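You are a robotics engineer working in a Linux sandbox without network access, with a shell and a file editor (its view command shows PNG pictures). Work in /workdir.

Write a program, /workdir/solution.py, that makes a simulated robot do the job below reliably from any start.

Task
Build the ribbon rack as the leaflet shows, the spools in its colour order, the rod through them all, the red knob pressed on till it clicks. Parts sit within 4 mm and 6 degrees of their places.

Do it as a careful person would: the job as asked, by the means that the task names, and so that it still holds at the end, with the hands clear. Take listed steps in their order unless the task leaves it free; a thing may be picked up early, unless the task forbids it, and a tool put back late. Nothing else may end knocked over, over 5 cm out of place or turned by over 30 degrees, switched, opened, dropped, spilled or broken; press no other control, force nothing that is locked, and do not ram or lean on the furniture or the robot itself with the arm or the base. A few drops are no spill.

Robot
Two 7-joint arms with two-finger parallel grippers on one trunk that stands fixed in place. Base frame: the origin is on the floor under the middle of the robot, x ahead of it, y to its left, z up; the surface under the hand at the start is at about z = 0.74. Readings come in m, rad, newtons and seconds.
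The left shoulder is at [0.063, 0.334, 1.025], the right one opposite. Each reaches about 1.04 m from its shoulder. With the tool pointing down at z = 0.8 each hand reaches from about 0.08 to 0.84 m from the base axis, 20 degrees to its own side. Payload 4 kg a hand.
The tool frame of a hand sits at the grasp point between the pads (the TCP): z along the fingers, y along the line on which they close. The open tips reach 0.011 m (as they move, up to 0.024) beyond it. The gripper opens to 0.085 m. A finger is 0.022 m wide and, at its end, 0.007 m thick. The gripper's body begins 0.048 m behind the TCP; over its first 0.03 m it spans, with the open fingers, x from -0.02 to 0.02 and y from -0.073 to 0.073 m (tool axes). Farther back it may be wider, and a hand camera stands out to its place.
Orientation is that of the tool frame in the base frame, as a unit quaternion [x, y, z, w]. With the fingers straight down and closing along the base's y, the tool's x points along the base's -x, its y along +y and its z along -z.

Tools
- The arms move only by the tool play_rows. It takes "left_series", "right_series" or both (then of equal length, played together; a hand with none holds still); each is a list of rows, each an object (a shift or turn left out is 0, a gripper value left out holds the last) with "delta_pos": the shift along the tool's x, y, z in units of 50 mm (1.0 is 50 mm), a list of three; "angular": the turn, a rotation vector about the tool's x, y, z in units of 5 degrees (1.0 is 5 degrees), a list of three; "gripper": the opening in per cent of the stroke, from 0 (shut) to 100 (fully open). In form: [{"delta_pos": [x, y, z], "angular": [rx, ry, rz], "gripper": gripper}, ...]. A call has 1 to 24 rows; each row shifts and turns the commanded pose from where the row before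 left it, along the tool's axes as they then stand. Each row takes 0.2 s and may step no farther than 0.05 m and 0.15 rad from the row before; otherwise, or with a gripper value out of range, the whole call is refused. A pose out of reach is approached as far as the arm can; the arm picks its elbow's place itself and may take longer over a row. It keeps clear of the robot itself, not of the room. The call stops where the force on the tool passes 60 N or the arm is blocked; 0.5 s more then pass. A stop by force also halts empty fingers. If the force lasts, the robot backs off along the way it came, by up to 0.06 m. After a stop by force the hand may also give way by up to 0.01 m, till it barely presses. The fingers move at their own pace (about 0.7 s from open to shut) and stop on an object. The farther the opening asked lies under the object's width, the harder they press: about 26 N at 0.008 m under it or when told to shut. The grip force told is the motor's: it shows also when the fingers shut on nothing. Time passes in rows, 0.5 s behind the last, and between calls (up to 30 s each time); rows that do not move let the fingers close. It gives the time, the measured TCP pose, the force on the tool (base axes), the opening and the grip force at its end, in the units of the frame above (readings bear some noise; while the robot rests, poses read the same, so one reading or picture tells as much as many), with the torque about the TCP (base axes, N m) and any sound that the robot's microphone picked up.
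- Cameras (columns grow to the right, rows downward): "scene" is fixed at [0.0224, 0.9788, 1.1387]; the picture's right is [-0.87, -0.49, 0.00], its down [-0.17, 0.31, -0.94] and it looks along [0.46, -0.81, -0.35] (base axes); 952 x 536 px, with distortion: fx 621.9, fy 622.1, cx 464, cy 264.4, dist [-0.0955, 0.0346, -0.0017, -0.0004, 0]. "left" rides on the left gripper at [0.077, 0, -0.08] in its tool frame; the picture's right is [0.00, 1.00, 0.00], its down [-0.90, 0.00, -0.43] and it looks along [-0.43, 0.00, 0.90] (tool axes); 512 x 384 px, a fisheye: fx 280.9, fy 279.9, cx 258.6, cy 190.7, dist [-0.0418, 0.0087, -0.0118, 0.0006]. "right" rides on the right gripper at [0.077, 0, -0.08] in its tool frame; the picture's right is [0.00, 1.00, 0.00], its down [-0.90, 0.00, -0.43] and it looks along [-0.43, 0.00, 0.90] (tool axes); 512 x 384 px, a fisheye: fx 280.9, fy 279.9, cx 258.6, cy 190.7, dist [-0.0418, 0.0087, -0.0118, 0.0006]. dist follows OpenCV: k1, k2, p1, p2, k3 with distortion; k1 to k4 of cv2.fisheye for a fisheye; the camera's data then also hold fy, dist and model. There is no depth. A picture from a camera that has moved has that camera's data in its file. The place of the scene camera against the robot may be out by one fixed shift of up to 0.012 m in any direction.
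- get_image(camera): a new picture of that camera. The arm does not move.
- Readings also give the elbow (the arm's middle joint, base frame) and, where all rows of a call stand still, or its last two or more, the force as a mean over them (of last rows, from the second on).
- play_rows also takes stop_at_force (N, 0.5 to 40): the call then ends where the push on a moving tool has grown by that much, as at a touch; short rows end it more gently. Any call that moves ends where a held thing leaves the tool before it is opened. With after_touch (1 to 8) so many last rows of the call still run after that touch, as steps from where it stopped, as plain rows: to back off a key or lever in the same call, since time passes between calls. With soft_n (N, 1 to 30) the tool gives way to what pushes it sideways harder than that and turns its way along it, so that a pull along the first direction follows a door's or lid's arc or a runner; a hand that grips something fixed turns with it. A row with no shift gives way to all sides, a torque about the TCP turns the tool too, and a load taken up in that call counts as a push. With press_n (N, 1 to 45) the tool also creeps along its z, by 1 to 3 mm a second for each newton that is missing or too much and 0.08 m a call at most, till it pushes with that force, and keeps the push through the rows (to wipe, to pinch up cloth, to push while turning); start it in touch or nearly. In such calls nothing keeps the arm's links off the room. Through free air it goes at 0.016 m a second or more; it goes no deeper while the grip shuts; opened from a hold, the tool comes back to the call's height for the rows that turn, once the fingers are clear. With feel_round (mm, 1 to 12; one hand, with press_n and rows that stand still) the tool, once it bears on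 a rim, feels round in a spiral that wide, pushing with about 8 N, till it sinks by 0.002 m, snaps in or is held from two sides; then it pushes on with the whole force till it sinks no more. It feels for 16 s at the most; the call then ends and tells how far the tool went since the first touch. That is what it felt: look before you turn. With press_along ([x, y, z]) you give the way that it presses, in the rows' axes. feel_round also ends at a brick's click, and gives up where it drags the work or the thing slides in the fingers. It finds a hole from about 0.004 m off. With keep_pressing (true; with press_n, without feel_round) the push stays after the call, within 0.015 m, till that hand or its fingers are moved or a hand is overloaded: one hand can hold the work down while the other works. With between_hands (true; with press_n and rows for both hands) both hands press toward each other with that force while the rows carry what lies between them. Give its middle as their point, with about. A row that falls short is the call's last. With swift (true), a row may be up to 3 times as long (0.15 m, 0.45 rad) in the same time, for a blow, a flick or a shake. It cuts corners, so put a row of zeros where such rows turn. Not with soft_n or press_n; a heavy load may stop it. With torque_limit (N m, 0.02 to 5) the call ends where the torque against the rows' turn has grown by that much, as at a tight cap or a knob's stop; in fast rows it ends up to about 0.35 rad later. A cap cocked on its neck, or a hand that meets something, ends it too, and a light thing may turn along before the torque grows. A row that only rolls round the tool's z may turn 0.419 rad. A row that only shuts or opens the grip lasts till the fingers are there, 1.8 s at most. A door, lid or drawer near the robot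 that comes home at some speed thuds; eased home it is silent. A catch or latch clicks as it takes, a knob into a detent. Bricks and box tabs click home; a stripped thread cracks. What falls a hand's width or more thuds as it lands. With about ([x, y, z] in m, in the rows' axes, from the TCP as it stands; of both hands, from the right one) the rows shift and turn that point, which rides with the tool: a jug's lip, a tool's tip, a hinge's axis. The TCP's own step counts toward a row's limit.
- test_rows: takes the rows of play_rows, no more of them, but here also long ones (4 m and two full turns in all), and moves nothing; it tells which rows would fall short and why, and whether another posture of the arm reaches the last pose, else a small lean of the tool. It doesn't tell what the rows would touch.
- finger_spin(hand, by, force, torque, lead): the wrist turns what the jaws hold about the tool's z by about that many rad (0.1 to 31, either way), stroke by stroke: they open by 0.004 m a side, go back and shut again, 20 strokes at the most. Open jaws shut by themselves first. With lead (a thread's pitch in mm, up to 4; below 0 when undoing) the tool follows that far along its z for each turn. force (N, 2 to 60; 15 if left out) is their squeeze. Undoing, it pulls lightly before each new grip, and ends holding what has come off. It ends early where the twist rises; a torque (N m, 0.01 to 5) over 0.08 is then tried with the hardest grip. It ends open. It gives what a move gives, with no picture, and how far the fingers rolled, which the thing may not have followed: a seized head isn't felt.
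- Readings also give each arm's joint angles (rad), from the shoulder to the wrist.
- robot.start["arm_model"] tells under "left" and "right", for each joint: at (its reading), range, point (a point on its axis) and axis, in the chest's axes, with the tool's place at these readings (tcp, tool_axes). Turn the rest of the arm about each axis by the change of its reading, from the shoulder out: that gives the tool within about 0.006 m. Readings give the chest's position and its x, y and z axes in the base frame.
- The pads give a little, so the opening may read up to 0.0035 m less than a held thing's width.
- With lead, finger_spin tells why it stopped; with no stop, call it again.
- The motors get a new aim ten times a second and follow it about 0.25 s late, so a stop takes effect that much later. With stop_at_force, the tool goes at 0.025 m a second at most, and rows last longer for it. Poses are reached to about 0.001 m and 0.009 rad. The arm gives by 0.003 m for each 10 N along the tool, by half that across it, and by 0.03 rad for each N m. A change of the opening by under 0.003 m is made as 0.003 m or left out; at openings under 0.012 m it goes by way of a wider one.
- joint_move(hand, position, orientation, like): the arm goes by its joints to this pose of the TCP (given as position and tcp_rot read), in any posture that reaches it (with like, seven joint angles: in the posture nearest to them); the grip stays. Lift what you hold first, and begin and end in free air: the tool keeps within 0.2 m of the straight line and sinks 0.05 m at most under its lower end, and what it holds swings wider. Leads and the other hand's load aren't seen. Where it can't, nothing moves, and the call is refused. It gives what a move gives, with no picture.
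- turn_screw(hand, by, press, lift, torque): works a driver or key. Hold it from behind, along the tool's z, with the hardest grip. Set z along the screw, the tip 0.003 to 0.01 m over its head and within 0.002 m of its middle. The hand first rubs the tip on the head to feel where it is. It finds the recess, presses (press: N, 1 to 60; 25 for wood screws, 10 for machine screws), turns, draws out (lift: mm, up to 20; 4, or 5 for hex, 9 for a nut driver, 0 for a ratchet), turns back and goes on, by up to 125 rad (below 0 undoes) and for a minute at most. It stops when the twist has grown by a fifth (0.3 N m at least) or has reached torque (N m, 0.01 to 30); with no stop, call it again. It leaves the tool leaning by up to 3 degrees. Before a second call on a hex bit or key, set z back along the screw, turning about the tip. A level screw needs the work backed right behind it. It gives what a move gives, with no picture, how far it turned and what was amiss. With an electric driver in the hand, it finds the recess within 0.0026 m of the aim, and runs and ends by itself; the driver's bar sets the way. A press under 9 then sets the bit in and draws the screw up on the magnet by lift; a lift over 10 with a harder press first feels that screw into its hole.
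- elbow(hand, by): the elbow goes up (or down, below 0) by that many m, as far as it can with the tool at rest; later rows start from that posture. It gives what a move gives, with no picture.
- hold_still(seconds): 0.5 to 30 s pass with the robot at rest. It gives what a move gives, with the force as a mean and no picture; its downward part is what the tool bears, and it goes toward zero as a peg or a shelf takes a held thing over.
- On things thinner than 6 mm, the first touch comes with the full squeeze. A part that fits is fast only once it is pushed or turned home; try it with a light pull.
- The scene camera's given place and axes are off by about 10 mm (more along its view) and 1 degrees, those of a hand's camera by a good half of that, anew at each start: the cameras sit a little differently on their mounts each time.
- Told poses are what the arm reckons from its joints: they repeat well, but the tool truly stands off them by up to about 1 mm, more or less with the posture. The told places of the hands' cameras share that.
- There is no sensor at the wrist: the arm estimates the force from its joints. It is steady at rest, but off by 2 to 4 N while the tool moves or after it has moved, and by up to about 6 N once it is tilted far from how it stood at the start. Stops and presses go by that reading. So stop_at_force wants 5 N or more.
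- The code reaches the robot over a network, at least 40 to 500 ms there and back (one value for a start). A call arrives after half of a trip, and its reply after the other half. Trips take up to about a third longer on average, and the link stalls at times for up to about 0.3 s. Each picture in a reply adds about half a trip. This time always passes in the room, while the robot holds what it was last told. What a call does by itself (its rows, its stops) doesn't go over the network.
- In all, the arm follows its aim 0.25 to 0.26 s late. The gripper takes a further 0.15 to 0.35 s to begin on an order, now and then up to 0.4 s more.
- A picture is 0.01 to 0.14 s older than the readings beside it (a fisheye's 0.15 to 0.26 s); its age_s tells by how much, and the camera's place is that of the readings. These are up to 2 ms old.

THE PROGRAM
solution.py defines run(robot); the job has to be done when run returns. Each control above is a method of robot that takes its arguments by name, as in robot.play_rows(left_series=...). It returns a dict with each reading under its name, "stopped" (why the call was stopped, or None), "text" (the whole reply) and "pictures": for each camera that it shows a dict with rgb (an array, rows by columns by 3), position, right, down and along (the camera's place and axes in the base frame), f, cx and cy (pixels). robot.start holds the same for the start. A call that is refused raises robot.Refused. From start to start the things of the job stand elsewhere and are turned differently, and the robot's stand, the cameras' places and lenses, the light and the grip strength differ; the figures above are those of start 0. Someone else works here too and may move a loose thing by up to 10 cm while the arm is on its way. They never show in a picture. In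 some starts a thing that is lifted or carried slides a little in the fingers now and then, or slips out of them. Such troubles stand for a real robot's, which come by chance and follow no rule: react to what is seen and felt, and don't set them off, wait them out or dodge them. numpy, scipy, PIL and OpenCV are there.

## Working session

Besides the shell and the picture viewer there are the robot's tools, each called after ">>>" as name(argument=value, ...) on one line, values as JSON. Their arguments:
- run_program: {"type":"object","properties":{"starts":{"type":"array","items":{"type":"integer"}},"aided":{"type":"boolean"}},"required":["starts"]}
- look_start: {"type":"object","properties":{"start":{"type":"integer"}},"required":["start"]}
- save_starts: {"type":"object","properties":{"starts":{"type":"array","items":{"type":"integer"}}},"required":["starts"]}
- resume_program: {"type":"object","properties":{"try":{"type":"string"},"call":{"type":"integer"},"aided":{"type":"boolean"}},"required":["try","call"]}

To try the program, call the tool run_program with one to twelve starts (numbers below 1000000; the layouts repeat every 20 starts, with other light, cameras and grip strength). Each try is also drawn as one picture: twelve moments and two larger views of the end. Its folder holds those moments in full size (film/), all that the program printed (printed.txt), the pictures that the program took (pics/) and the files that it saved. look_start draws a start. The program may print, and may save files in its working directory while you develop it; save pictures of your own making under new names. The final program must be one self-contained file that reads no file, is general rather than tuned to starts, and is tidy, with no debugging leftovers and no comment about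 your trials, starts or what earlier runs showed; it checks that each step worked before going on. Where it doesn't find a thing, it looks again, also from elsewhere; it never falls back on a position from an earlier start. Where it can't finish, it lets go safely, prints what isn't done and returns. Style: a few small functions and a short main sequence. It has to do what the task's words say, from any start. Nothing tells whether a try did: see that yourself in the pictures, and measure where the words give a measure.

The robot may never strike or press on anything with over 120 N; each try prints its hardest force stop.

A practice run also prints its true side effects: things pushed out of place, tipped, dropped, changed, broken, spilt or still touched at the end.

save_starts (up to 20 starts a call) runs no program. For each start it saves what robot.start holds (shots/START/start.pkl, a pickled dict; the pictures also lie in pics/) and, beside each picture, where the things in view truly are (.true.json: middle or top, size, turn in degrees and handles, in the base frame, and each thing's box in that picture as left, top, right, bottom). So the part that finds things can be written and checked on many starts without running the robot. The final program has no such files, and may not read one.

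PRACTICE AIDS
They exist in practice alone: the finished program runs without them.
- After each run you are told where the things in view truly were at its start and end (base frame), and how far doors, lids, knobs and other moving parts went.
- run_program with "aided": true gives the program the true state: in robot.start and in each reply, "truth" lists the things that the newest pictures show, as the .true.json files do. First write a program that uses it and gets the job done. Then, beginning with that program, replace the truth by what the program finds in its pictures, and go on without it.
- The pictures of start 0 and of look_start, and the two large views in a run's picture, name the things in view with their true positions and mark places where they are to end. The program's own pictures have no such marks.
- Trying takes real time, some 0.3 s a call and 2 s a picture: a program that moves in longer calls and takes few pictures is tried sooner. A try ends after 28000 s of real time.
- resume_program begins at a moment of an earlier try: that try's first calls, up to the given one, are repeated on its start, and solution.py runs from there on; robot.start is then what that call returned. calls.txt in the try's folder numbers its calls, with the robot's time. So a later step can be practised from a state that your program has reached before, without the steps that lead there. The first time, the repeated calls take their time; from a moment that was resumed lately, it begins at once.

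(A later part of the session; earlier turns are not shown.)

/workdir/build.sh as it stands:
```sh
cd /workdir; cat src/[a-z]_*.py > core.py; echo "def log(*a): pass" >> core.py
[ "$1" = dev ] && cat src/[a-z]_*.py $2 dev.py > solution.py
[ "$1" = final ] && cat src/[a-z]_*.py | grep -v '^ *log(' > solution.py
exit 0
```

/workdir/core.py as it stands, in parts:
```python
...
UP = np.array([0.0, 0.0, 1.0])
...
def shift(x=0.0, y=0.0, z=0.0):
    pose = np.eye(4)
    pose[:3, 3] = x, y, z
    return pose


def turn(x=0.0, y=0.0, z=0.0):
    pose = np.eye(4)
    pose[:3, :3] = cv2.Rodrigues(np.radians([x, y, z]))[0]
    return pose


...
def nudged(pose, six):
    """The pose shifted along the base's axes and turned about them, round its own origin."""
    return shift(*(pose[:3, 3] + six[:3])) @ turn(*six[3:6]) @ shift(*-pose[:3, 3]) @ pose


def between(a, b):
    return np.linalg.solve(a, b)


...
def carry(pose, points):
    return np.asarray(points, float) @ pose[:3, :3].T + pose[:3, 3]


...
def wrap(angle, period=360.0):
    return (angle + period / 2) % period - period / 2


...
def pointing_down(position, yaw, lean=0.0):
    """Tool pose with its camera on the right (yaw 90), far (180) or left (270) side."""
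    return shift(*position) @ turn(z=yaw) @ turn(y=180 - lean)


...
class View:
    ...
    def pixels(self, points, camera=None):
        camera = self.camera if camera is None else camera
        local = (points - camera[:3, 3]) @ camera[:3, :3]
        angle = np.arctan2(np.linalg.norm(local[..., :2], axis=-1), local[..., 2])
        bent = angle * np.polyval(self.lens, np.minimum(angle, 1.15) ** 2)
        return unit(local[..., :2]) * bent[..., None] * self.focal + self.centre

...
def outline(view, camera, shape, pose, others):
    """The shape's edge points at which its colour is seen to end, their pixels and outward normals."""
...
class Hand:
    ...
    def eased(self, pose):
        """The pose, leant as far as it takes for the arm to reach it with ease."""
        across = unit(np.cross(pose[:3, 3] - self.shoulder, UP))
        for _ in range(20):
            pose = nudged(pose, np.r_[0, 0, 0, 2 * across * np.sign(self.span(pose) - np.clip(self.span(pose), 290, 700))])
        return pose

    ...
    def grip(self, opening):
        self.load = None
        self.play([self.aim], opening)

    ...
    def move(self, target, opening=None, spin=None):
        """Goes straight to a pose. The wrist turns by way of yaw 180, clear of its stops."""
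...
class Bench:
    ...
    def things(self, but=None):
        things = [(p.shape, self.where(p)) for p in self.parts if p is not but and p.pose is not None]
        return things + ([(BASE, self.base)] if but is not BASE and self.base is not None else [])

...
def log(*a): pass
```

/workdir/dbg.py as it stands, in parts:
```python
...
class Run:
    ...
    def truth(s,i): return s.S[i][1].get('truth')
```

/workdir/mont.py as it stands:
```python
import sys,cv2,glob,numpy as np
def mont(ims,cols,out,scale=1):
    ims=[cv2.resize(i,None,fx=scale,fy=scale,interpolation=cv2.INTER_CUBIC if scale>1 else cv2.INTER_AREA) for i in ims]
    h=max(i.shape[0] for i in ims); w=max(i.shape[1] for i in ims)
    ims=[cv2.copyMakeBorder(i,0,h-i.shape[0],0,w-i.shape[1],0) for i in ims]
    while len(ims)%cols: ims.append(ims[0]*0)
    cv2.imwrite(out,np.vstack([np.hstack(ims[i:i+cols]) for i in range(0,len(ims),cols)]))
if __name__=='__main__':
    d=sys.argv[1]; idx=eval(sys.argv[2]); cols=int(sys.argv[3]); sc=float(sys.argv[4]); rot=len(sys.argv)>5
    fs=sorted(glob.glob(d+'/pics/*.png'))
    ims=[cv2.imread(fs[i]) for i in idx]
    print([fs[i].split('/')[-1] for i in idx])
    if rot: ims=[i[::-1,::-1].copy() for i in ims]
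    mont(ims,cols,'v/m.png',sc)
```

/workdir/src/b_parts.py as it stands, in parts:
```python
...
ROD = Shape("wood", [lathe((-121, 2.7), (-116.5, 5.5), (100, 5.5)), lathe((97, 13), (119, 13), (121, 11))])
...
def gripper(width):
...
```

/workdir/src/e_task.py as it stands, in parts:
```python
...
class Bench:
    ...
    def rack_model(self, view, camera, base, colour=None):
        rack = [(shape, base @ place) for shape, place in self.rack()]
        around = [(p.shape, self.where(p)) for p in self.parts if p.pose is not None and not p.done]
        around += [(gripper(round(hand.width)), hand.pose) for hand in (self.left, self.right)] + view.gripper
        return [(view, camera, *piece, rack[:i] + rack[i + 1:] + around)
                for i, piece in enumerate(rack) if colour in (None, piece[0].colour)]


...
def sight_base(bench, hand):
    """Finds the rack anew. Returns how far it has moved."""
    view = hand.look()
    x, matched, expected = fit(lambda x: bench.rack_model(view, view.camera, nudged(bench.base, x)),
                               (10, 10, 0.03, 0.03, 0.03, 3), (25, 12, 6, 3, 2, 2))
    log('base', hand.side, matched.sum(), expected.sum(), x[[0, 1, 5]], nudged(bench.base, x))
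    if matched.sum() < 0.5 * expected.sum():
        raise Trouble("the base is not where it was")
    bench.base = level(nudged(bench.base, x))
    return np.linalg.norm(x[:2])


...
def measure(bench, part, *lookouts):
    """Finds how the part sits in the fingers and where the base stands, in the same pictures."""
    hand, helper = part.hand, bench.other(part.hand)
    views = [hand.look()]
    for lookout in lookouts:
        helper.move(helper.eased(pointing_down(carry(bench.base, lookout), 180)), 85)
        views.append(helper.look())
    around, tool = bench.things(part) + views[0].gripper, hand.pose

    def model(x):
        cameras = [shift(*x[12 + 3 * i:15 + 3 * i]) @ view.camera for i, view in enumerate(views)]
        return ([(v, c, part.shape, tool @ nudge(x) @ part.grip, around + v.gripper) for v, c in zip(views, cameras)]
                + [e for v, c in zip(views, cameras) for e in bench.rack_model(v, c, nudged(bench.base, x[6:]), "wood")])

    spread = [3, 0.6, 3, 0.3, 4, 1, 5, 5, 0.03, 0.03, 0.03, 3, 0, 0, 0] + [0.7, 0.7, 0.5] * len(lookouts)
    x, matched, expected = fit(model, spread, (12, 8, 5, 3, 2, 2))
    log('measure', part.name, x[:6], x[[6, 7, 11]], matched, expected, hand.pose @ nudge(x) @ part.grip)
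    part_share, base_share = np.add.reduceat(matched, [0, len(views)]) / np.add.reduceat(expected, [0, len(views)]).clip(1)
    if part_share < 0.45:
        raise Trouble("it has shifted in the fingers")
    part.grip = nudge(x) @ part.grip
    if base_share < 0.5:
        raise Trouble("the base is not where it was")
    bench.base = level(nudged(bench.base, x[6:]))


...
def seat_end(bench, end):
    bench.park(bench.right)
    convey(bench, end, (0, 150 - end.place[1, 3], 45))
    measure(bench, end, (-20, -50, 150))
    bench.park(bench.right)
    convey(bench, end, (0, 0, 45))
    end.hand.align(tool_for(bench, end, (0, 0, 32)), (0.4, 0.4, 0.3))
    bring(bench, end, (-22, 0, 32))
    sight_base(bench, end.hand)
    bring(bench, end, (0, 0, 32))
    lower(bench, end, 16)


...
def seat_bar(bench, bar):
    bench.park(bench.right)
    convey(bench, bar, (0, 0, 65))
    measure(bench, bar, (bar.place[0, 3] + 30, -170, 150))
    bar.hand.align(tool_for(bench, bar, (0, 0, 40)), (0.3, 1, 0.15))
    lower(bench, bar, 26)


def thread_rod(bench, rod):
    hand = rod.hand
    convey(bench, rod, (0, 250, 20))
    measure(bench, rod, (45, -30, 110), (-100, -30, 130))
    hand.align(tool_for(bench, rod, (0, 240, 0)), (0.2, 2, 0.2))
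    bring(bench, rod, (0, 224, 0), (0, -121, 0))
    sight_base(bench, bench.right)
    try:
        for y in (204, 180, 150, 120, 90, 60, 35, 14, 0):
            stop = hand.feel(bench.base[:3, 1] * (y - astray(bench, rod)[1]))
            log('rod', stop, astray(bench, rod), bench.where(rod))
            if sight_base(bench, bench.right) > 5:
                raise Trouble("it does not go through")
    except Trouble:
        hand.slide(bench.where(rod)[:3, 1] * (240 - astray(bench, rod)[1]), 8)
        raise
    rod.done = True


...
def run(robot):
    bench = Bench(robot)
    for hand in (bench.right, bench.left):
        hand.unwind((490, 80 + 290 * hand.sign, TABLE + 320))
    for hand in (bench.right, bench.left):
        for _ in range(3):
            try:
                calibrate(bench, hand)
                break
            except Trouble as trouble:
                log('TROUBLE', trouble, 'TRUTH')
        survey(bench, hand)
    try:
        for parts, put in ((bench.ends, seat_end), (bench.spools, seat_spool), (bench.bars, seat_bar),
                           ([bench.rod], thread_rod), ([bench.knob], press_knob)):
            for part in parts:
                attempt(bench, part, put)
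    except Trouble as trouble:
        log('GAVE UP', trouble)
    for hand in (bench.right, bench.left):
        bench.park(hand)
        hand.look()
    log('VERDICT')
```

```bash
cd /workdir && cat dev.py dbg.py pv.py res.py; cat ik.py | head -60
```

```text
# ---- DEV ONLY
import pickle as _pk, traceback as _tb
_S = {'truth': [], 'n': 0, 'shots': [], 'last': {}, 'f': None, 'first': [], 'heard': []}
def _fmt(a):
    if isinstance(a, np.ndarray) and a.shape == (4, 4):
        s = '<%.1f %.1f %.1f h%.2f>' % (*a[:3, 3], heading(a))
        T = [t for t in _S['truth'] if 'board' not in t['name']]
        if T:
            t = min(T, key=lambda t: np.linalg.norm(np.array(t['centre']) * 1000 - a[:3, 3]))
            s += '{%s %s y%s t%s}' % (t['name'][:9], [round(c * 1000) for c in t['centre']], t['yaw'], t['tilt'])
        return s
    if isinstance(a, np.ndarray): return '[' + ' '.join('%g' % v for v in np.round(a.astype(float), 2).ravel()) + ']'
    if isinstance(a, (float, np.floating)): return '%.2f' % a
    return str(a)
def _short(t): return '%s %s y%s t%s' % (t['name'].replace('ribbon ', '')[:11], [round(c * 1000) for c in t['centre']], t['yaw'], t['tilt'])
def _changes():
    """things that are neither where first seen nor on the rack"""
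    out = []
    for t in _S['truth']:
        if not any(f['name'] == t['name'] and np.linalg.norm(np.subtract(f['centre'], t['centre'])) < 0.006 for f in _S['first']):
            if 'base' in t['name'] or not _err(t) < 3.5: out.append(_short(t))
    return '; '.join(out)
def _err(t):
    b = _S.get('base')
    if b is None: return 999
    B = shift(*np.array(b['centre'][:2]) * 1000, 754) @ turn(z=wrap(b['yaw'] + 90, 180))
    p = carry(np.linalg.inv(B), np.array(t['centre']) * 1000); n = t['name']
    G = {'rack end': [(0, 96, 26), (0, -96, 26)], 'guide bar': [(49, 0, 19), (-49, 0, 19)], 'spool rod': [(0, 4.5, 29.5)], 'red end knob': [(0, -114.5, 29.5)]}
    G.update({c + ' ribbon spool': [(0, 72.5 - 29 * i, 29.5)] for i, c in enumerate(ORDER)})
    return min([np.linalg.norm(p - g) for g in G.get(n, [])] + [999])
def log(*a):
    a = ['|' + _changes() if isinstance(x, str) and x == 'TRUTH' else x for x in a]
    if isinstance(a[0], str) and a[0] == 'VERDICT':
        a += [_S['last']['clock'], _S['heard']] + ['%s:%.1f' % (t['name'][:3], _err(t)) for t in _S['truth'] if _err(t) < 999] + ['|' + _changes()]
    _S['f'].write('#%d p%d ' % (_S['n'], len(_S['shots']) - 1) + ' '.join(_fmt(x) for x in a) + '\n'); _S['f'].flush()
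def _note(r):
    if r.get('truth'):
        _S['truth'] = r['truth']; known = {f['name'] for f in _S['first']}
        _S['first'] += [t for t in r['truth'] if t['name'] not in known]
        _S['base'] = next((t for t in r['truth'] if 'base' in t['name']), _S.get('base'))
class _Proxy:
    def __init__(s, r):
        s.r = r; s.start = r.start; s.Refused = r.Refused; _S['last'].update(r.start); s.c = open('trace.txt', 'w'); _note(r.start)
    def __getattr__(s, name):
        def call(**k):
            r = getattr(s.r, name)(**k); _S['n'] += 1
            _note(r)
            _S['heard'] += [l[7:] + str(_S['n']) for l in r['text'].split('\n') if l.startswith('heard')]
            if name == 'get_image':
                _S['shots'].append((k['camera'], r, dict(_S['last'], pictures=None, arm_model=None)))
                s.c.write('%d picture p%d %s\n' % (_S['n'], len(_S['shots']) - 1, k['camera']))
            else:
                _S['last'].update(r); h = k.get('hand') or ('left' if 'left_series' in k else 'right')
                extra = [l for l in r['text'].split('\n') if not l.startswith(('clock', 'left_', 'right_', 'chest', 'left joints', 'right joints'))]
                s.c.write('%d t%s %s %s %s F%s w%s %s %s\n' % (_S['n'], r['clock'], h[0], _fmt(np.array(r[h + '_position']) * 1000), r[h + '_tcp_rot'], r[h + '_contact_force'], r[h + '_grip_width'], {a: b for a, b in k.items() if 'series' not in a} or '', extra or ''))
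            s.c.flush(); return r
        return call
_run = run
def run(robot):
    _S['f'] = open('log.txt', 'w')
    try: _run(_Proxy(robot))
    except Exception: log(_tb.format_exc()); print('CRASH')
    finally: _pk.dump(_S['shots'], open('shots.pkl', 'wb'))
from core import *
import pickle
from mont import mont
np.set_printoptions(precision=2,suppress=True,linewidth=170)
def draw(view,items,camera=None,scale=3,crop=None,others=()):
    camera=view.camera if camera is None else camera
    im=cv2.resize(np.clip(view.rgb[...,::-1],0,255).astype(np.uint8),None,fx=scale,fy=scale,interpolation=cv2.INTER_CUBIC)
    for shape,pose in items:
        P,px,n,cs=outline(view,camera,shape,pose,[o for o in others if o[0] is not shape])
        for u,v in px: cv2.circle(im,(int(round((u+.5)*scale-.5)),int(round((v+.5)*scale-.5))),1,(0,255,0),-1)
    if crop: im=im[crop[1]*scale:crop[3]*scale,crop[0]*scale:crop[2]*scale]
    return im
def toolpose(l,h):
    T=shift(*np.array(l[h+'_position'])*1000);T[:3,:3]=Rotation.from_quat(l[h+'_tcp_rot']).as_matrix();return T
def mk(shot,c=np.eye(4)):
    h,r,l=shot; return View(r['pictures'][h],c,toolpose(l,h),l[h+'_grip_width']*1000)
def rect(view,pose,axes,ur,vr,w=0.0,s=6,grid=10):
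    """picture laid on a plane of the pose's frame; axes e.g. (1,2): u along y, v along z"""
    u,v=np.meshgrid(np.arange(ur[0],ur[1],1/s),np.arange(vr[1],vr[0],-1/s))
    P=np.zeros(u.shape+(3,))+w; P[...,axes[0]]=u; P[...,axes[1]]=v
    im=cv2.remap(view.rgb,*view.pixels(carry(pose,P)).astype(np.float32).transpose(2,0,1),cv2.INTER_CUBIC)
    im=np.ascontiguousarray(np.clip(255*(im.clip(0,255)/255)**0.7,0,255).astype(np.uint8)[...,::-1])
    for a in range(int(np.ceil(ur[0]/grid))*grid,ur[1],grid):
        for b in range(int(np.ceil(vr[0]/grid))*grid,vr[1],grid): cv2.circle(im,(int((a-ur[0])*s),int((vr[1]-b)*s)),1,(255,255,0),-1)
        cv2.putText(im,str(a),(int((a-ur[0])*s)-8,12),0,0.4,(0,0,255),1)
    for b in range(int(np.ceil(vr[0]/grid))*grid,vr[1],grid): cv2.putText(im,str(b),(0,int((vr[1]-b)*s)+4),0,0.4,(0,0,255),1)
    return im
def load(run):
    import glob
    return pickle.load(open(glob.glob('runs/%s'%run)[0]+'/shots.pkl','rb'))
def show(v,shape,pose,others=(),scale=5,reach=3,pad=12):
    P,px,n,cs=outline(v,v.camera,shape,pose,list(others)+v.gripper)
    im=cv2.resize(np.clip(255*(v.rgb[...,::-1]/255)**0.7,0,255).astype(np.uint8),None,fx=scale,fy=scale,interpolation=cv2.INTER_CUBIC)
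    if len(P):
        w,g=find_edges(v,px,n,cs,reach)
        for (u,w_),c in [(p,(0,255,0)) for p in px]+[(p,(0,0,255)) for p in (px+w[:,None]*n)[g]]:
            cv2.circle(im,(int(round((u+.5)*scale-.5)),int(round((w_+.5)*scale-.5))),1,c,-1)
    q=v.pixels(carry(pose,shape.corners)); lo=np.clip(q.min(0)-pad,0,[490,360]).astype(int)*scale; hi=np.maximum(q.max(0)+pad,20).astype(int)*scale
    return im[lo[1]:hi[1],lo[0]:hi[0]]
def corr(run):
    import re
    out={}
    for l in open('runs/%s/log.txt'%run):
        m=re.search(r'calib (\w+) \[([^\]]*)\]',l)
        if m: out[m.group(1)]=nudge([float(a) for a in m.group(2).split()])
    return out
def entries(run,pat):
    import re
    for l in open('runs/%s/log.txt'%run):
        if pat in l:
            m=re.search(r'<([-\d.]+) ([-\d.]+) ([-\d.]+) h([-\d.]+)>',l); a=[float(x) for x in m.groups()] if m else [0]*4
            yield int(l.split()[1][1:]),shift(*a[:3])@turn(z=a[3]),l
class Run:
    def __init__(s,run): s.S=load(run); s.C=corr(run); s.run=run
    def v(s,i): return mk(s.S[i],s.C.get(s.S[i][0],np.eye(4)))
    def e(s,pat): return list(entries(s.run,pat))
    def truth(s,i): return s.S[i][1].get('truth')
# pv.py RUN "idx list" cols scale : montage of the program's own shots (p-index)
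import sys,pickle,cv2,numpy as np
from mont import mont
import glob
run=glob.glob('runs/%s*'%sys.argv[1])[0]
S=pickle.load(open(run+'/shots.pkl','rb'))
ims=[]
for i in eval(sys.argv[2]):
    h,r,l=S[i]; im=np.asarray(r['pictures'][h]['rgb'],np.uint8)[...,::-1].copy()
    cv2.putText(im,'p%d %s'%(i,h[0]),(4,16),0,0.55,(0,0,255),2); ims.append(im)
mont(ims,int(sys.argv[3]),'v/m.png',float(sys.argv[4]))
def run(robot):
    b=Bench(robot); b.right.correction=nudge([3.99,1.95,-7.28,0.38,0.19,-0.18]); b.left.correction=nudge([1.53,-0.93,-0.97,-0.11,-0.95,0.06])
    b.base=shift(423.9,18.2,754)@turn(z=2.9)
    for p in b.parts: p.done=True; p.pose=np.eye(4)
    b.knob.done=False; b.knob.pose=shift(293,-195,765)@turn(z=-11)
    bench=b
    knob, hand = bench.knob, bench.right
    pick(bench, knob)
    rise(hand, TABLE + 110)
    hand.move(tool_for(bench, knob, (0, -30, 55)))
    hand.move(tool_for(bench, knob, (0, -30, 0)))
    measure(bench, knob)
    hand.align(tool_for(bench, knob, (0, -30, 0)), (1, 1, 1))
    bring(bench, knob, (0, -22, 0), (0, 12, 0))
    stop = hand.feel(bench.base[:3, 1] * 28)
    ax=b.base[:3,1]
    for i in range(10):
        for h in (b.right,b.left):
            h.slide(-h.sign*2*ax); 
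            log(i,h.readings['text'].split('\n')[-3:] if 'click' in h.readings['text'] else '',[k for k in h.readings if 'sound' in k], h.readings['right_contact_force'],h.readings['left_contact_force'],b.where(knob),b.where(b.rod))
        if abs(h.readings['right_contact_force'][1])>30: break
    for j in range(i+5):
        for h in (b.right,b.left):
            h.slide(h.sign*2*ax); 
        log(j, h.readings['right_contact_force'],h.readings['left_contact_force'],b.where(knob),b.where(b.rod))
    for hand in (bench.right, bench.left):
        hand.grip(40)
        bench.park(hand)
from dbg import *
import json,glob
def truth(k):
    T={}
    for f in glob.glob('shots/%d/pics/*.true.json'%k):
        d=json.load(open(f))
        for t in (d if isinstance(d,list) else d['things']): T[(t['name'],tuple(t['centre']))]=t
    return list(T.values())
def dist(tool,sign): return np.linalg.norm(carry(tool,(0,0,-309.5))-np.array([61,334*sign,1025]))
if __name__=='__main__':
  for k in range(20):
    T={t['name']:t for t in truth(k)}
    b=T['ribbon rack base']; B=shift(*np.array(b['centre'])*1000)@turn(z=wrap(b['yaw']+90,180))
    out=[k,B[:2,3],round(heading(B))]
    if 'red end knob' in T:
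        n=T['red end knob']; K=shift(*np.array(n['centre'])*1000)@turn(z=wrap(n['yaw'],90))
        out+=['knob',K[:2,3],round(heading(K)),[round(dist(K@pinch((0,-3,0),90,26,7,l),-1)) for l in (0,10,20)]]
    out+=['place',[round(dist(B@shift(0,-114,30)@pinch((0,-3,0),90,26,7,l),-1)) for l in (10,20)]]
    if 'spool rod' in T:
        r=T['spool rod']; R=shift(*np.array(r['centre'])*1000)@turn(z=wrap(T['guide bar']['yaw'],90))
        out+=['rod',R[:2,3],round(heading(R)),[round(dist(R@pinch((0,113,0),270,26,10,l),1)) for l in (0,10,20)]]
    out+=['entry',[round(min(dist(B@shift(0,y,30)@pinch((0,113,0),270,26,10,l),1) for y in (0,100,180,250))) for l in (0,10,20)]]
    print(*out)
```

```bash
cd /workdir && grep -a -e 'rod' -e TROUBLE -e ' base ' runs/011_start7/log.txt | sed -n '1,200p' | cut -c1-330 | tail -90
```

```text
#29 p13 survey rod 0.81 0.92 <392.9 380.2 764.0 h3.13>{spool rod [395, 379, 764] y-102.0 t90}
#57 p18 base left 198 198 [0.2 0.06 0.02] <545.7 61.3 754.0 h19.56>{ribbon ra [545, 60, 754] y-71.0 t0}
#94 p24 base left 192 197 [0.51 -0.76 0.02] <546.6 61.4 754.0 h19.64>{ribbon ra [545, 61, 754] y-71.0 t0}
#309 p56 TROUBLE near bar it slipped out of the fingers |
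#314 p58 survey rod 0.87 0.91 <395.5 380.0 764.0 h2.81>{spool rod [396, 379, 764] y2.0 t90}
#341 p64 pick rod 0.98 [2.87 2.15 0.23] <398.2 382.3 764.0 h3.03>{spool rod [398, 379, 764] y3.0 t90}
#343 p65 pick rod 1.00 [1.06 -2.06 0.44] <399.4 380.3 764.0 h3.47>{spool rod [398, 379, 764] y3.0 t90}
#354 p68 measure rod [-1.1 -0.52 -1.41 0.05 -0.89 0.39] [-0.42 0 -0.02] [3 53 64 0 10 0 8 33 43 65 33 50] [17 54 64 0 16 28 9 33 54 70 37 86] <461.8 300.5 808.0 h19.03>{spool rod [462, 300, 805] y15.0 t90}
#363 p69 base right 595 954 [-1.81 0.38 -0.46] <544.7 61.5 754.0 h18.92>{ribbon ra [545, 61, 754] y-71.0 t0}
#364 p69 rod False [-0.34 204.12 -0.21 -0.01 -0.32 0.39] <476.9 258.3 783.3 h19.31>{spool rod [477, 258, 780] y29.0 t91}
#365 p70 base right 518 909 [3.23 -9.88 0] <547.9 51.6 754.0 h18.93>{ribbon ra [549, 50, 754] y-71.0 t0}
#366 p70 TROUBLE rod it does not go through |rack base [549, 50, 754] y-71.0 t0; spool rod [469, 281, 781] y29.0 t91
#368 p71 |rack base [549, 50, 754] y-71.0 t0; spool rod [469, 281, 866] y31.0 t91
#374 p74 measure rod [0.84 0.6 0.41 -0.03 0.07 -0.04] [2.17 -1.02 0.48] [6 66 72 0 4 8 7 36 45 64 22 53] [33 72 72 0 7 23 8 37 54 70 34 86] <466.1 292.9 802.8 h18.88>{spool rod [466, 292, 800] y30.0 t91}
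#383 p75 base right 627 939 [-2.1 0.43 -0.36] <548.0 51.1 754.0 h19.05>{ribbon ra [549, 50, 754] y-71.0 t0}
#384 p75 rod False [0.48 203.97 0.52 -0.31 -0.05 0.19] <480.6 247.8 784.1 h19.24>{spool rod [481, 247, 783] y17.0 t90}
#385 p76 base right 626 939 [0.11 -0.02 -0.07] <548.1 51.0 754.0 h18.98>{ribbon ra [549, 50, 754] y-71.0 t0}
#386 p76 rod False [1.12 179.34 0.45 -0.23 -0.13 0.35] <489.5 224.8 784.0 h19.32>{spool rod [490, 223, 783] y17.0 t90}
#387 p77 base right 629 939 [0.1 -0.05 -0.05] <548.2 51.0 754.0 h18.93>{ribbon ra [549, 50, 754] y-71.0 t0}
#388 p77 rod False [1.17 150.04 0.85 -0.23 -0.13 0.39] <499.3 197.1 784.4 h19.32>{spool rod [500, 196, 784] y15.0 t90}
#389 p78 base right 586 938 [0.22 0.01 -0.16] <548.4 51.0 754.0 h18.77>{ribbon ra [549, 50, 754] y-71.0 t0}
#390 p78 rod False [1.02 120.32 0.6 -0.3 -0.06 0.38] <509.4 169.0 784.1 h19.15>{spool rod [510, 168, 784] y12.0 t89}
#391 p79 base right 595 936 [0.14 0.08 -0.1] <548.5 51.1 754.0 h18.67>{ribbon ra [549, 50, 754] y-71.0 t0}
#392 p79 rod False [1.15 89.16 0.12 -0.21 0.05 0.72] <519.8 139.7 783.7 h19.39>{spool rod [520, 139, 784] y9.0 t89}
#393 p80 base right 580 926 [0.55 0.15 0.16] <549.1 51.2 754.0 h18.83>{ribbon ra [549, 50, 754] y-71.0 t0}
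#394 p80 rod False [1.39 60.94 0.07 -0.14 -0.02 0.73] <529.5 113.1 783.6 h19.56>{spool rod [530, 112, 784] y9.0 t89}
#395 p81 base right 451 927 [-0.13 -0.59 -0.27] <549.0 50.6 754.0 h18.56>{ribbon ra [549, 50, 754] y-71.0 t0}
#396 p81 TROUBLE rod the base is not where it was |rack base [549, 50, 754] y-71.0 t0; spool rod [469, 281, 781] y11.0 t89
#398 p82 |rack base [549, 50, 754] y-71.0 t0; spool rod [469, 281, 868] y11.0 t89
#404 p85 measure rod [0.11 0.19 0.14 0 -1.67 0.31] [1.19 -0.99 0.21] [11 73 58 0 8 7 8 35 42 65 28 53] [29 73 61 0 14 23 8 36 51 71 37 87] <467.2 291.2 807.6 h18.58>{spool rod [468, 290, 805] y6.0 t89}
#410 p86 base right 615 940 [-1.28 -0.11 -0.35] <549.0 50.1 754.1 h18.69>{ribbon ra [549, 50, 754] y-71.0 t0}
#411 p86 rod False [-0.17 204.85 0.95 -0.02 0.12 0.33] <481.9 247.9 784.5 h19.02>{spool rod [483, 247, 782] y32.0 t91}
#412 p87 base right 544 898 [3.82 -10.74 -0.16] <552.8 39.4 754.1 h18.52>{ribbon ra [553, 39, 754] y-71.0 t0}
#413 p87 TROUBLE rod it does not go through |rack base [553, 39, 754] y-71.0 t0; spool rod [474, 270, 781] y33.0 t91
#415 p88 |rack base [553, 39, 754] y-71.0 t0; spool rod [474, 270, 865] y34.0 t91
#415 p88 GAVE UP rod
#421 p90 VERDICT 497.90 [] rac:1.3 gui:1.2 rac:0.3 gui:1.1 pin:1.6 ora:1.5 yel:1.4 gre:0.9 blu:0.5 pur:1.7 spo:388.4 red:228.2 |rack base [553, 39, 754] y-71.0 t0; spool rod [381, 331, 981] y-15.0 t108
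```

```bash
cd /workdir && grep -a -e 'calib' -e 'measure rod' runs/011_start*/log.txt runs/010_start*/log.txt | cut -c1-330; python pv.py 011_start7 "[66,67,68]" 3 1.2
```

```text
runs/011_start0/log.txt:#14 p5 calib right [0.72 0.93 3.55 -0.11 -0.04 -0.33] [115 230 221 177 212 157] [0 0 0 0 1 0] <427.4 185.8 754.0 h-6.53>{ribbon ra [428, 185, 754] y-97.0 t0}
runs/011_start0/log.txt:#27 p12 calib left [7.59 -3.63 -3.88 0.34 0.09 0.59] [116 157 230 185 217 91] [0 0 0 0 0 0] <428.5 185.0 754.0 h-6.67>{ribbon ra [428, 185, 754] y-97.0 t0}
runs/011_start0/log.txt:#364 p68 measure rod [0.61 -0.2 -1.75 0.02 0.72 0.16] [-0.17 0.65 0.05] [31 45 5 0 2 32 7 37 56 63 54 35] [32 77 5 3 9 40 7 62 77 63 63 54] <451.6 440.2 803.7 h-6.06>{spool rod [451, 439, 802] y8.0 t91}
runs/011_start3/log.txt:#14 p5 calib right [-1.61 -0.86 0.98 -0.56 0.21 -0.38] [151 144 220 188 204 175] [0 1 0 0 0 0] <537.9 177.2 754.0 h1.03>{ribbon ra [538, 176, 754] y-89.0 t0}
runs/011_start3/log.txt:#27 p12 calib left [-3.45 2.17 -8.19 -0.38 0.09 -0.37] [189 157 210 180 214 166] [0 0 0 0 0 0] <537.4 176.4 754.0 h0.90>{ribbon ra [538, 176, 754] y-89.0 t0}
runs/011_start3/log.txt:#333 p64 measure rod [-0.53 -0.67 0.22 0.02 -0.23 -0.47] [1.82 0.66 -0.04] [44 98 17 0 10 14 7 38 56 63 49 39] [46 135 20 0 38 18 7 47 60 63 59 62] <533.4 432.0 804.2 h1.44>{spool rod [534, 432, 803] y-147.0 t90}
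runs/011_start6/log.txt:#14 p5 calib right [2.29 4.52 -6.04 -0.42 0.91 0.05] [189 221 221 0 0 1] [0 0 0 210 206 96] <546.0 76.0 754.0 h-8.59>{ribbon ra [469, 56, 754] y-98.0 t0}
runs/011_start6/log.txt:#27 p11 calib right [2.53 5.22 -5.97 -0.26 0.9 0] [116 158 219 218 207 140] [0 0 0 0 0 0] <468.3 55.8 754.0 h-8.50>{ribbon ra [469, 56, 754] y-98.0 t0}
runs/011_start6/log.txt:#41 p18 calib left [-2.4 2.9 11.99 -0.26 -0.58 -0.33] [189 156 215 171 178 158] [0 0 0 0 0 0] <469.0 55.3 754.0 h-8.49>{ribbon ra [469, 56, 754] y-98.0 t0}
runs/011_start6/log.txt:#369 p72 measure rod [0.92 -0.47 -1.68 0 -0.41 -0.77] [0.79 -0.28 -0.3] [26 51 0 0 4 17 7 37 59 64 54 31] [32 66 0 0 17 28 7 61 79 64 65 53] <511.7 311.9 805.8 h-8.29>{spool rod [512, 311, 804] y171.0 t90}
runs/011_start7/log.txt:#14 p5 calib right [-3.67 1.81 -4.52 -0.22 0.11 0.16] [187 152 230 183 230 165] [2 4 0 0 0 0] <544.8 60.6 754.0 h19.50>{ribbon ra [545, 60, 754] y-71.0 t0}
runs/011_start7/log.txt:#27 p12 calib left [-3.45 -2.99 6.87 -0.7 0.16 0.15] [103 230 207 178 215 175] [0 0 23 0 0 1] <546.1 61.3 754.0 h19.66>{ribbon ra [545, 60, 754] y-71.0 t0}
runs/011_start7/log.txt:#354 p68 measure rod [-1.1 -0.52 -1.41 0.05 -0.89 0.39] [-0.42 0 -0.02] [3 53 64 0 10 0 8 33 43 65 33 50] [17 54 64 0 16 28 9 33 54 70 37 86] <461.8 300.5 808.0 h19.03>{spool rod [462, 300, 805] y15.0 t90}
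runs/011_start7/log.txt:#374 p74 measure rod [0.84 0.6 0.41 -0.03 0.07 -0.04] [2.17 -1.02 0.48] [6 66 72 0 4 8 7 36 45 64 22 53] [33 72 72 0 7 23 8 37 54 70 34 86] <466.1 292.9 802.8 h18.88>{spool rod [466, 292, 800] y30.0 t91}
runs/011_start7/log.txt:#404 p85 measure rod [0.11 0.19 0.14 0 -1.67 0.31] [1.19 -0.99 0.21] [11 73 58 0 8 7 8 35 42 65 28 53] [29 73 61 0 14 23 8 36 51 71 37 87] <467.2 291.2 807.6 h18.58>{spool rod [468, 290, 805] y6.0 t89}
runs/010_start1/log.txt:#13 p5 calib right [3.24 -0.59 0.84 0.1 -0.34 -0.27] [189 157 222 170 218 165] [0 0 0 0 0 0] <545.0 71.8 754.0 h-1.19>{ribbon ra [545, 71, 754] y-91.0 t0}
runs/010_start1/log.txt:#26 p12 calib left [4.34 -3.95 -0.48 0.28 0.44 -0.03] [189 157 226 166 230 104] [0 0 0 1 0 0] <544.9 71.1 754.0 h-1.30>{ribbon ra [545, 71, 754] y-91.0 t0}
runs/010_start1/log.txt:#340 p63 measure rod [0.85 -0.12 -0.22 0 -1.67 -0.17] [-0.45 0.12 0.18] [0.04 -0.05 -0.01] [34 75 0 77] [49 85 0 84] <552.4 324.9 805.4 h-1.05>{spool rod [552, 326, 802] y165.0 t90}
runs/010_start1/log.txt:#354 p68 measure rod [0.16 -0.04 -0.15 0 -0.03 -0.06] [-0.62 -9.92 4.94] [0.32 0.18 -0.07] [44 52 0 36] [55 89 0 116] <548.4 325.3 803.8 h-0.99>{spool rod [548, 326, 800] y120.0 t92}
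runs/010_start1/log.txt:#360 p71 measure rod [-0.07 0.01 -0.04 0 -0.01 0.05] [-0.95 -8.67 4.88] [0.29 0.14 -0.06] [48 53 0 36] [56 91 0 116] <548.5 324.5 803.2 h-1.04>{spool rod [548, 325, 800] y120.0 t92}
runs/010_start4/log.txt:#13 p5 calib right [-1.27 4.35 -8.09 0.77 0.22 -0.04] [118 157 210 179 214 204] [0 0 0 0 0 0] <475.4 61.2 754.0 h2.56>{ribbon ra [477, 62, 754] y-87.0 t0}
runs/010_start4/log.txt:#26 p12 calib left [5.65 2.91 1.29 -0.35 0.3 -0.29] [116 157 230 169 230 162] [0 0 0 0 0 0] <476.4 60.5 754.0 h2.53>{ribbon ra [477, 62, 754] y-87.0 t0}
runs/010_start4/log.txt:#335 p63 measure rod [0.64 0.02 0.35 0 -1.23 0.04] [-1.28 -0.18 0.18] [-0.1 -0.08 -0.01] [51 57 0 72] [61 97 0 77] <466.8 315.6 806.6 h2.60>{spool rod [467, 317, 804] y-2.0 t90}
runs/010_start4/log.txt:#347 p68 measure rod [-0.13 -0.08 -0.51 0 -0.24 -0.18] [0.68 0.03 0.24] [-0.08 -0.06 -0.01] [51 60 0 35] [68 106 0 85] <463.2 313.6 804.4 h2.76>{spool rod [463, 315, 801] y69.0 t91}
runs/010_start4/log.txt:#353 p71 measure rod [0.27 -0.11 0.22 0.01 0.12 -0.08] [0.9 0.05 0.18] [0.07 -0.01 -0.02] [46 60 0 36] [69 105 0 85] <463.7 313.9 804.1 h2.84>{spool rod [463, 315, 801] y68.0 t91}
runs/010_start5/log.txt:#13 p5 calib right [3.87 6.89 -6.36 -0.32 -0.08 -0.52] [117 157 212 202 210 207] [0 0 0 2 2 0] <497.6 70.0 754.0 h-3.47>{ribbon ra [496, 69, 754] y-94.0 t0}
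runs/010_start5/log.txt:#26 p12 calib left [2.29 1.9 -5.61 0.33 -0.02 -0.13] [189 157 215 176 216 93] [0 0 0 0 0 0] <496.5 69.4 754.0 h-3.59>{ribbon ra [496, 69, 754] y-94.0 t0}
runs/010_start5/log.txt:#327 p63 measure rod [1.04 -0.37 -0.14 0.01 -1.35 -0.59] [0.65 -0.4 0.21] [-0.23 -0.08 -0] [44 71 0 79] [65 90 0 84] <511.7 325.1 805.0 h-3.20>{spool rod [511, 324, 802] y-174.0 t90}
runs/010_start5/log.txt:#345 p68 measure rod [-1.85 0.31 0.18 -0 3.76 0.87] [0.46 0.04 7.58] [0.57 -0.03 -0.09] [80 13 0 43] [84 108 0 82] <509.1 324.0 796.3 h-3.83>{spool rod [510, 324, 801] y117.0 t91}
runs/010_start5/log.txt:#351 p71 measure rod [-0.48 0.03 -1.43 0 4.23 0.14] [-0.55 3.66 7.51] [-0.02 0.13 0.11] [68 9 0 43] [72 108 0 80] <510.7 325.2 795.9 h-3.04>{spool rod [511, 324, 808] y-109.0 t87}
runs/010_start6/log.txt:#22 p10 calib left [-38.67 14.95 11.72 1.44 7.74 1.41] [32 0 58 22 65 57] [45 147 152 195 136 101] <215.8 672.1 754.0 h2.00>{spool rod [385, 365, 764] y-102.0 t90}
```

View /workdir/v/m.png

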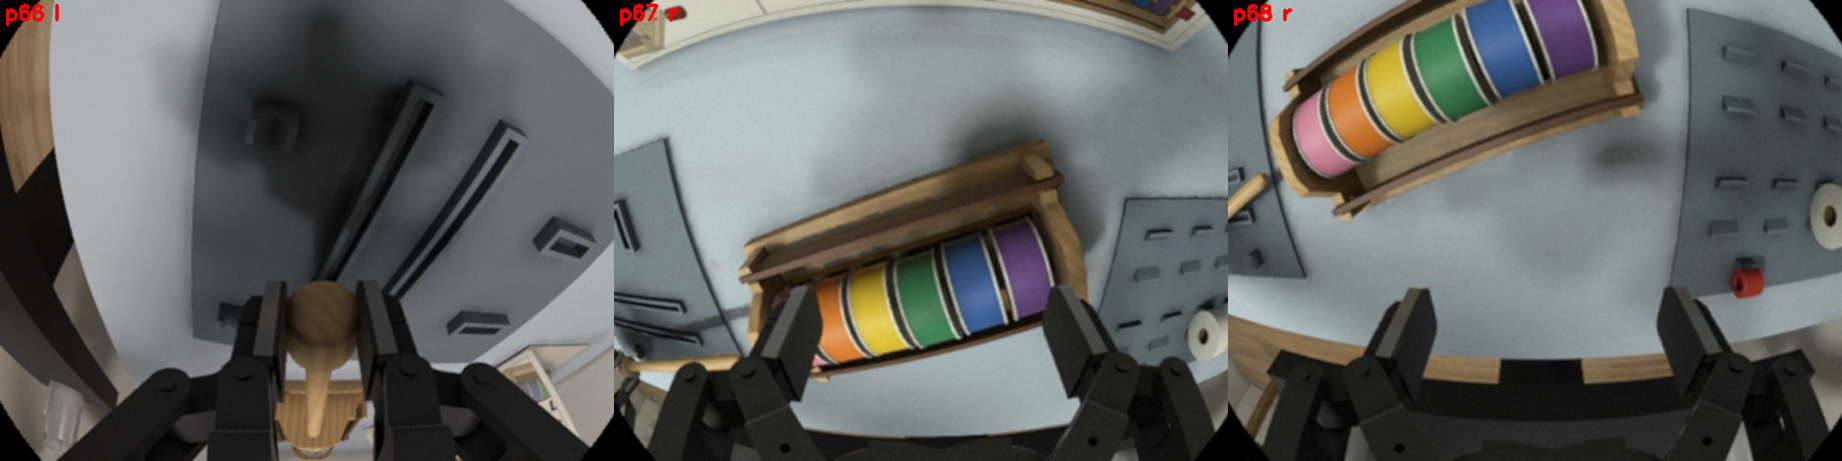

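```bash
cd /workdir && sh build.sh && cat > t7.py <<'E'
from dbg import *
from ik import truth
import copy
R=Run('011_start7'); v0=R.v(67)
class Rb: start=dict(R.S[67][2])
b=Bench(Rb)
mount=between(v0.tool,v0.camera)
def fake(tool):
    v=copy.copy(v0); v.tool=tool; v.camera=tool@mount; v.gripper=[(gripper(85),tool)]; return v
for p in b.parts: p.pose=np.eye(4); p.done=p not in (b.rod,b.knob)
Bs=[]
for k in range(20):
    T={t['name']:t for t in truth(k)}
    t=T['ribbon rack base']; Bs.append(shift(*np.array(t['centre'])*1000)@turn(z=wrap(t['yaw']+90,180)))
import sys
for L in [((55,60,110),150),((75,70,100),150),((75,70,100),180),((75,90,90),165),((-50,70,120),150),((-40,70,110),150),((-40,70,110),165),((-60,70,110),130)]:
    out=[]
    for B in Bs:
        b.base=B; rod=B@shift(0,250,20)@b.rod.place
        tool=b.right.eased(B@pointing_down(L[0],L[1])); v=fake(tool)
        P,px,n,c=outline(v,v.camera,ROD,rod,b.things(b.rod)+v.gripper)
        tip=v.pixels(carry(rod,(0,-121,0))); cam=carry(np.linalg.inv(rod),v.camera[:3,3])
        out.append((len(P),(P[:,1]<-70).sum(),*tip,np.degrees(np.arctan2(cam[0],cam[2])),np.linalg.norm(cam-(0,-121,0)), tool[0,3]-B[0,3]))
    out=np.array(out); print(L,'\n  min',out.min(0),'\n  max',out.max(0))
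E
python t7.py; sed -n 100,112p runs/011_start0/trace.txt | cut -c1-260; sed -n 303,312p runs/011_start7/trace.txt | cut -c1-300
```

```text
((55, 60, 110), 150) 
  min [ 74.    63.   216.03 294.55  35.2  219.3   32.47] 
  max [112.    65.   240.92 301.23  40.28 221.78  68.66]
((75, 70, 100), 150) 
  min [106.    64.   240.46 315.99  41.07 219.22  48.12] 
  max [154.    66.   263.82 327.62  46.61 221.24  90.56]
((75, 70, 100), 180) 
  min [123.    23.   176.99 296.73  40.17 211.6   48.12] 
  max [169.    44.   195.41 315.32  48.29 214.56  90.56]
((75, 90, 90), 165) 
  min [ 80.    64.   231.89 317.38  42.78 202.39  41.61] 
  max [101.    65.   250.04 335.99  50.13 205.01  95.74]
((-50, 70, 120), 150) 
  min [246.    63.   139.73 172.39   4.   184.89 -70.07] 
  max [250.    64.   159.71 176.94   6.67 190.37 -30.18]
((-40, 70, 110), 150) 
  min [242.    63.   143.35 190.93   8.1  177.88 -60.61] 
  max [246.    64.   161.48 195.95  10.97 183.16 -20.52]
((-40, 70, 110), 165) 
  min [195.    63.   143.16 166.35  10.5  169.45 -60.61] 
  max [242.    65.   161.82 167.01  13.57 175.98 -20.52]
((-60, 70, 110), 130) 
  min [ 86.    64.   131.   205.06  -5.34 188.52 -79.52] 
  max [109.    64.   143.83 213.34  -3.21 191.87 -39.84]
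100 t138.2 l [417.4 284.4 839.1] [0.998, -0.056, -0.005, 0.001] F[0.2, 0.7, -0.5] w0.0101  
101 picture p24 left
102 t140.0 l [437.9 280.9 838.9] [0.998, -0.056, -0.005, 0.001] F[-1.2, 1.0, 1.3] w0.0101  
103 t140.9 l [438.3 281.1 838.9] [0.998, -0.056, -0.005, 0.002] F[-1.9, 0.6, 0.5] w0.0101  
104 t141.9 l [438.3 281.2 838.9] [0.998, -0.056, -0.005, 0.002] F[-2.1, 0.5, 0.3] w0.0101  
105 t142.8 l [438.3 281.2 838.9] [0.998, -0.056, -0.005, 0.002] F[-2.1, 0.3, 0.3] w0.0101  
106 t143.8 l [439.2 281.4 839.1] [0.998, -0.056, -0.004, 0.001] F[-1.0, 0.7, 0.7] w0.0101  
107 t144.8 l [438.9 281.1 839.3] [0.998, -0.056, -0.003, 0.0] F[-1.4, 0.5, 0.4] w0.0101  
108 t145.9 l [439.9 281 833] [0.998, -0.056, 0.003, 0.0] F[-3.3, 1.6, 22.4] w0.0101  
109 t147.3 l [438.4 281.4 870.3] [0.998, -0.056, -0.003, -0.001] F[-0.2, 0.3, -0.8] w0.0101  
110 picture p25 left
111 t149.1 l [444.9 334.2 851.3] [0.998, -0.057, -0.01, -0.001] F[0.4, -0.7, -0.3] w0.0101  
112 picture p26 left
303 t353.4 l [444.7 399.4 819.8] [0.685, 0.728, 0.0, 0.0] F[-0.6, 0.7, -0.1] w0.0273  
304 t354.1 l [444.7 399.6 820] [0.685, 0.728, 0.0, 0.0] F[-0.7, 0.7, -0.1] w0.0273  
305 t356.5 l [443.6 400.2 777.8] [0.685, 0.728, 0.0, 0.0] F[1.2, 1.4, -0.3] w0.0273 {'stop_at_force': 7.0} 
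306 t357.8 l [443.5 399.7 778.4] [0.686, 0.728, 0.0, 0.0] F[0.9, 1.5, 0.8] w0.0048  
307 t359.0 l [443.8 400 798.5] [0.685, 0.728, 0.001, 0.001] F[1.5, 2.0, -0.7] w0.0048  
308 t361.1 r [490.6 -229.6 1029.3] [1.0, 0.001, 0.001, -0.002] F[-0.1, 0.3, 0.1] w0.0851  
309 t362.5 l [443.5 399.8 860] [0.685, 0.728, 0.001, 0.001] F[0.6, 2.0, 0.4] w0.0  ['stopped in row 4 (left hand): the held thing left the tool; the commanded pose is now the measured one']
310 t363.3 l [443.4 399.9 880.6] [0.685, 0.728, 0.001, 0.001] F[0.3, -0.9, -1.8] w0.0  
311 picture p57 left
312 t364.1 l [443 399.8 899.8] [0.685, 0.728, 0.001, 0.001] F[1.1, 1.7, -1.3] w0.0  
```

```bash
cd /workdir && grep -a -n -A8 'pick left end' runs/011_start0/log.txt | sed -n '3,14p' | cut -c1-260; echo; grep -a -A9 'pick left end' runs/011_start6/log.txt | sed -n '3,14p' | cut -c1-260; echo;  grep -a -A9 'pick green' runs/011_start6/log.txt | sed -n '3,14p' | cut -c1-260; python pv.py 011_start0 "[22,24,25]" 3 1
```

```text
24-#85 p21 gripped 10.10 [-0.5 -0.08 -0 -0.11 -0.12 0.01]
25-#91 p23 measure left end [0.99 0.79 -2.03 0.04 0.39 0.13] [0.25 0.53 0.08] [64 114 68 33 186 64] [72 130 68 39 187 69] <446.9 333.0 826.9 h-7.02>{rack end [446, 334, 825] y-97.0 t0}
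26-#101 p24 base left 198 210 [-0.33 -0.73 -0.01] <428.4 184.9 754.0 h-6.60>{ribbon ra [428, 185, 754] y-97.0 t0}
27-#108 p24 TROUBLE left end the left hand did not get where it should |
28-#110 p25 |rack end [439, 281, 817] y-96.0 t1
29-#114 p27 measure left end [0.34 -0.3 24.27 0.01 -1.06 -0.49] [-0.57 1.31 0.51] [57 161 68 31 190 64] [67 191 68 38 192 69] <444.7 334.0 800.5 h-6.18>{rack end [444, 335, 799] y-97.0 t1}
30-#127 p28 base left 216 262 [0.03 -0.79 -0.07] <427.8 185.4 754.0 h-6.16>{ribbon ra [428, 186, 754] y-96.0 t0}
31-#140 p28 down True [0.07 -0.35 1.8 -0.05 0.44 -0.13]

#94 p27 gripped 10.10 [0.42 -0.76 -0.14 -0.12 0.11 0.01]
#100 p29 measure left end [2.54 0.66 -0.98 0.06 -0.42 -0.31] [0.67 0.89 -0.19] [76 123 66 16 192 59] [84 135 66 17 192 68] <492.5 202.5 825.4 h-8.18>{rack end [491, 203, 824] y-98.0 t0}
#110 p30 base left 173 182 [-0.98 -0.64 0.18] <467.9 55.6 754.0 h-8.52>{ribbon ra [468, 56, 754] y-99.0 t0}
#118 p30 down True [0.28 0.28 13.35 -0.15 0.17 -0.12]
#119 p30 felt round [3.51 1.92 1.04 -0.28 0.28 -0.23]
#122 p31 placed left end <482.1 150.6 780.0 h-8.52>{rack end [485, 153, 780] y-99.0 t0} 0.87 [0.38 1.56 -0.34 0.3 -1.09 -1.4]
#124 p32 pick pink spool 0.94 [-0.13 -0.31 0.5] <460.4 -190.3 775.1 h-13.66>{pink ribb [461, -190, 775] y166.0 t90}
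#126 p33 pick pink spool 0.99 [0.03 0.18 -0.09] <460.4 -190.2 775.2 h-13.75>{pink ribb [461, -190, 775] y166.0 t90}
#129 p33 gripped 57.50 [0.13 -0.17 0.25 0.3 -0.2 0.22]

#206 p45 gripped 57.50 [0.17 0.62 -0.18 0.3 -0.2 0.53]
#210 p46 measure green spool [-0.6 0.56 0.04 -0.02 0.47 0.04] [0.34 1.51 -0.07] [97 97 0 29] [148 97 1 38] <468.6 43.7 853.1 h-9.13>{green rib [468, 44, 853] y152.0 t90}
#218 p46 down True [-0.4 0.32 15.01 -0.04 0.27 -0.21]
#218 p46 TROUBLE green spool it did not go in |rack base [469, 57, 754] y-99.0 t0; green spool [467, 46, 798] y-176.0 t90
#220 p47 |rack base [469, 57, 754] y-99.0 t0; green spool [467, 45, 872] y-178.0 t90
#222 p48 measure green spool [0.24 -0.1 0.64 0.01 0.06 -0.04] [-0.06 -0.17 0.05] [98 98 0 20] [149 99 1 40] <466.8 44.7 852.4 h-9.09>{green rib [466, 45, 852] y-177.0 t90}
#230 p48 down False [0.14 -0.56 -0.73 0.1 0.2 -0.05]
#233 p49 placed green spool <467.3 44.8 783.5 h-9.04>{green rib [468, 44, 783] y171.0 t90} 0.80 [0.78 -1.46 -0.84 -0.29 0.07 -0.29]
#236 p50 pick blue spool 0.95 [0.94 0.02 -0.57] <432.0 -306.7 775.1 h-13.98>{blue ribb [432, -307, 775] y166.0 t90}
```

View /workdir/v/m.png

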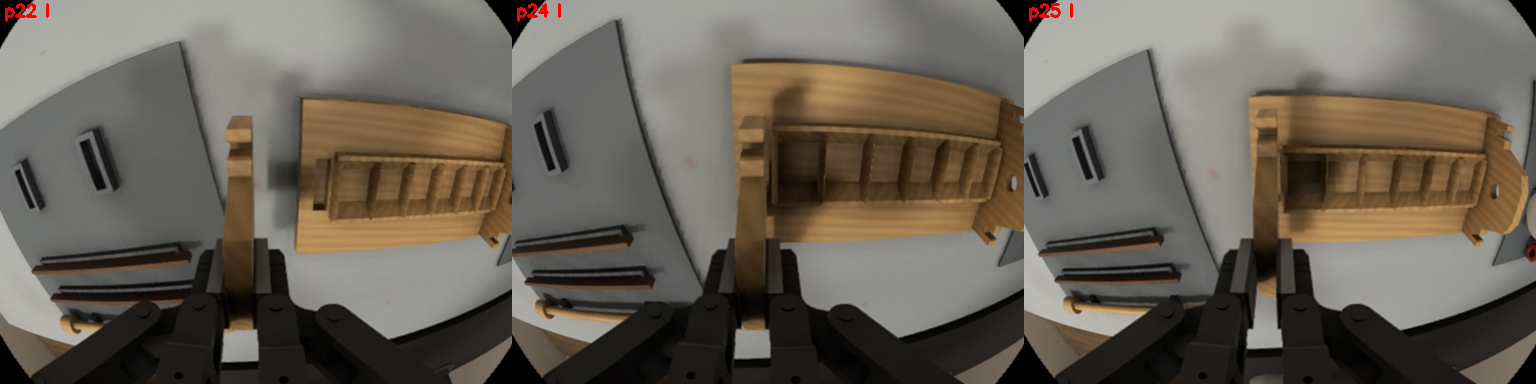

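```bash
cd /workdir && python - <<'E'
import re
p='src/e_task.py'; s=open(p).read()
s=s.replace("helper.move(helper.eased(pointing_down(carry(bench.base, lookout), 180)), 85)","helper.move(helper.eased(bench.base @ lookout), 85)")
s=s.replace("measure(bench, end, (-20, -50, 150))","measure(bench, end, pointing_down((-20, -50, 150), 180))")
s=s.replace("measure(bench, bar, (bar.place[0, 3] + 30, -170, 150))","measure(bench, bar, pointing_down((bar.place[0, 3] + 30, -170, 150), 180))")
s=s.replace("""    measure(bench, rod, (45, -30, 110), (-100, -30, 130))
""","""    measure(bench, rod, pointing_down((75, 70, 100), 160), pointing_down((-50, 70, 120), 160))
    bench.right.move(bench.right.eased(bench.base @ pointing_down((-40, -60, 140), 180)))
""")
s=s.replace("""    part_share, base_share = np.add.reduceat(matched, [0, len(views)]) / np.add.reduceat(expected, [0, len(views)]).clip(1)
    if part_share < 0.45:""","""    count = len(views)
    if matched[:count].sum() < 0.45 * expected[:count].sum():""")
s=s.replace("    if base_share < 0.5:","    if matched[count:].sum() < 0.5 * expected[count:].sum() - 20:")
s=s.replace("bench.rack_model(view, view.camera, nudged(bench.base, x)),","bench.rack_model(view, view.camera, nudged(bench.base, x), \"wood\"),")
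s=s.replace("""        log('GAVE UP', trouble)
""","""        log('GAVE UP', trouble)
        if bench.rod.done:
            bench.left.grip(40)
""")
open(p,'w').write(s)
E
sh build.sh dev
```

```text
(no output)
```

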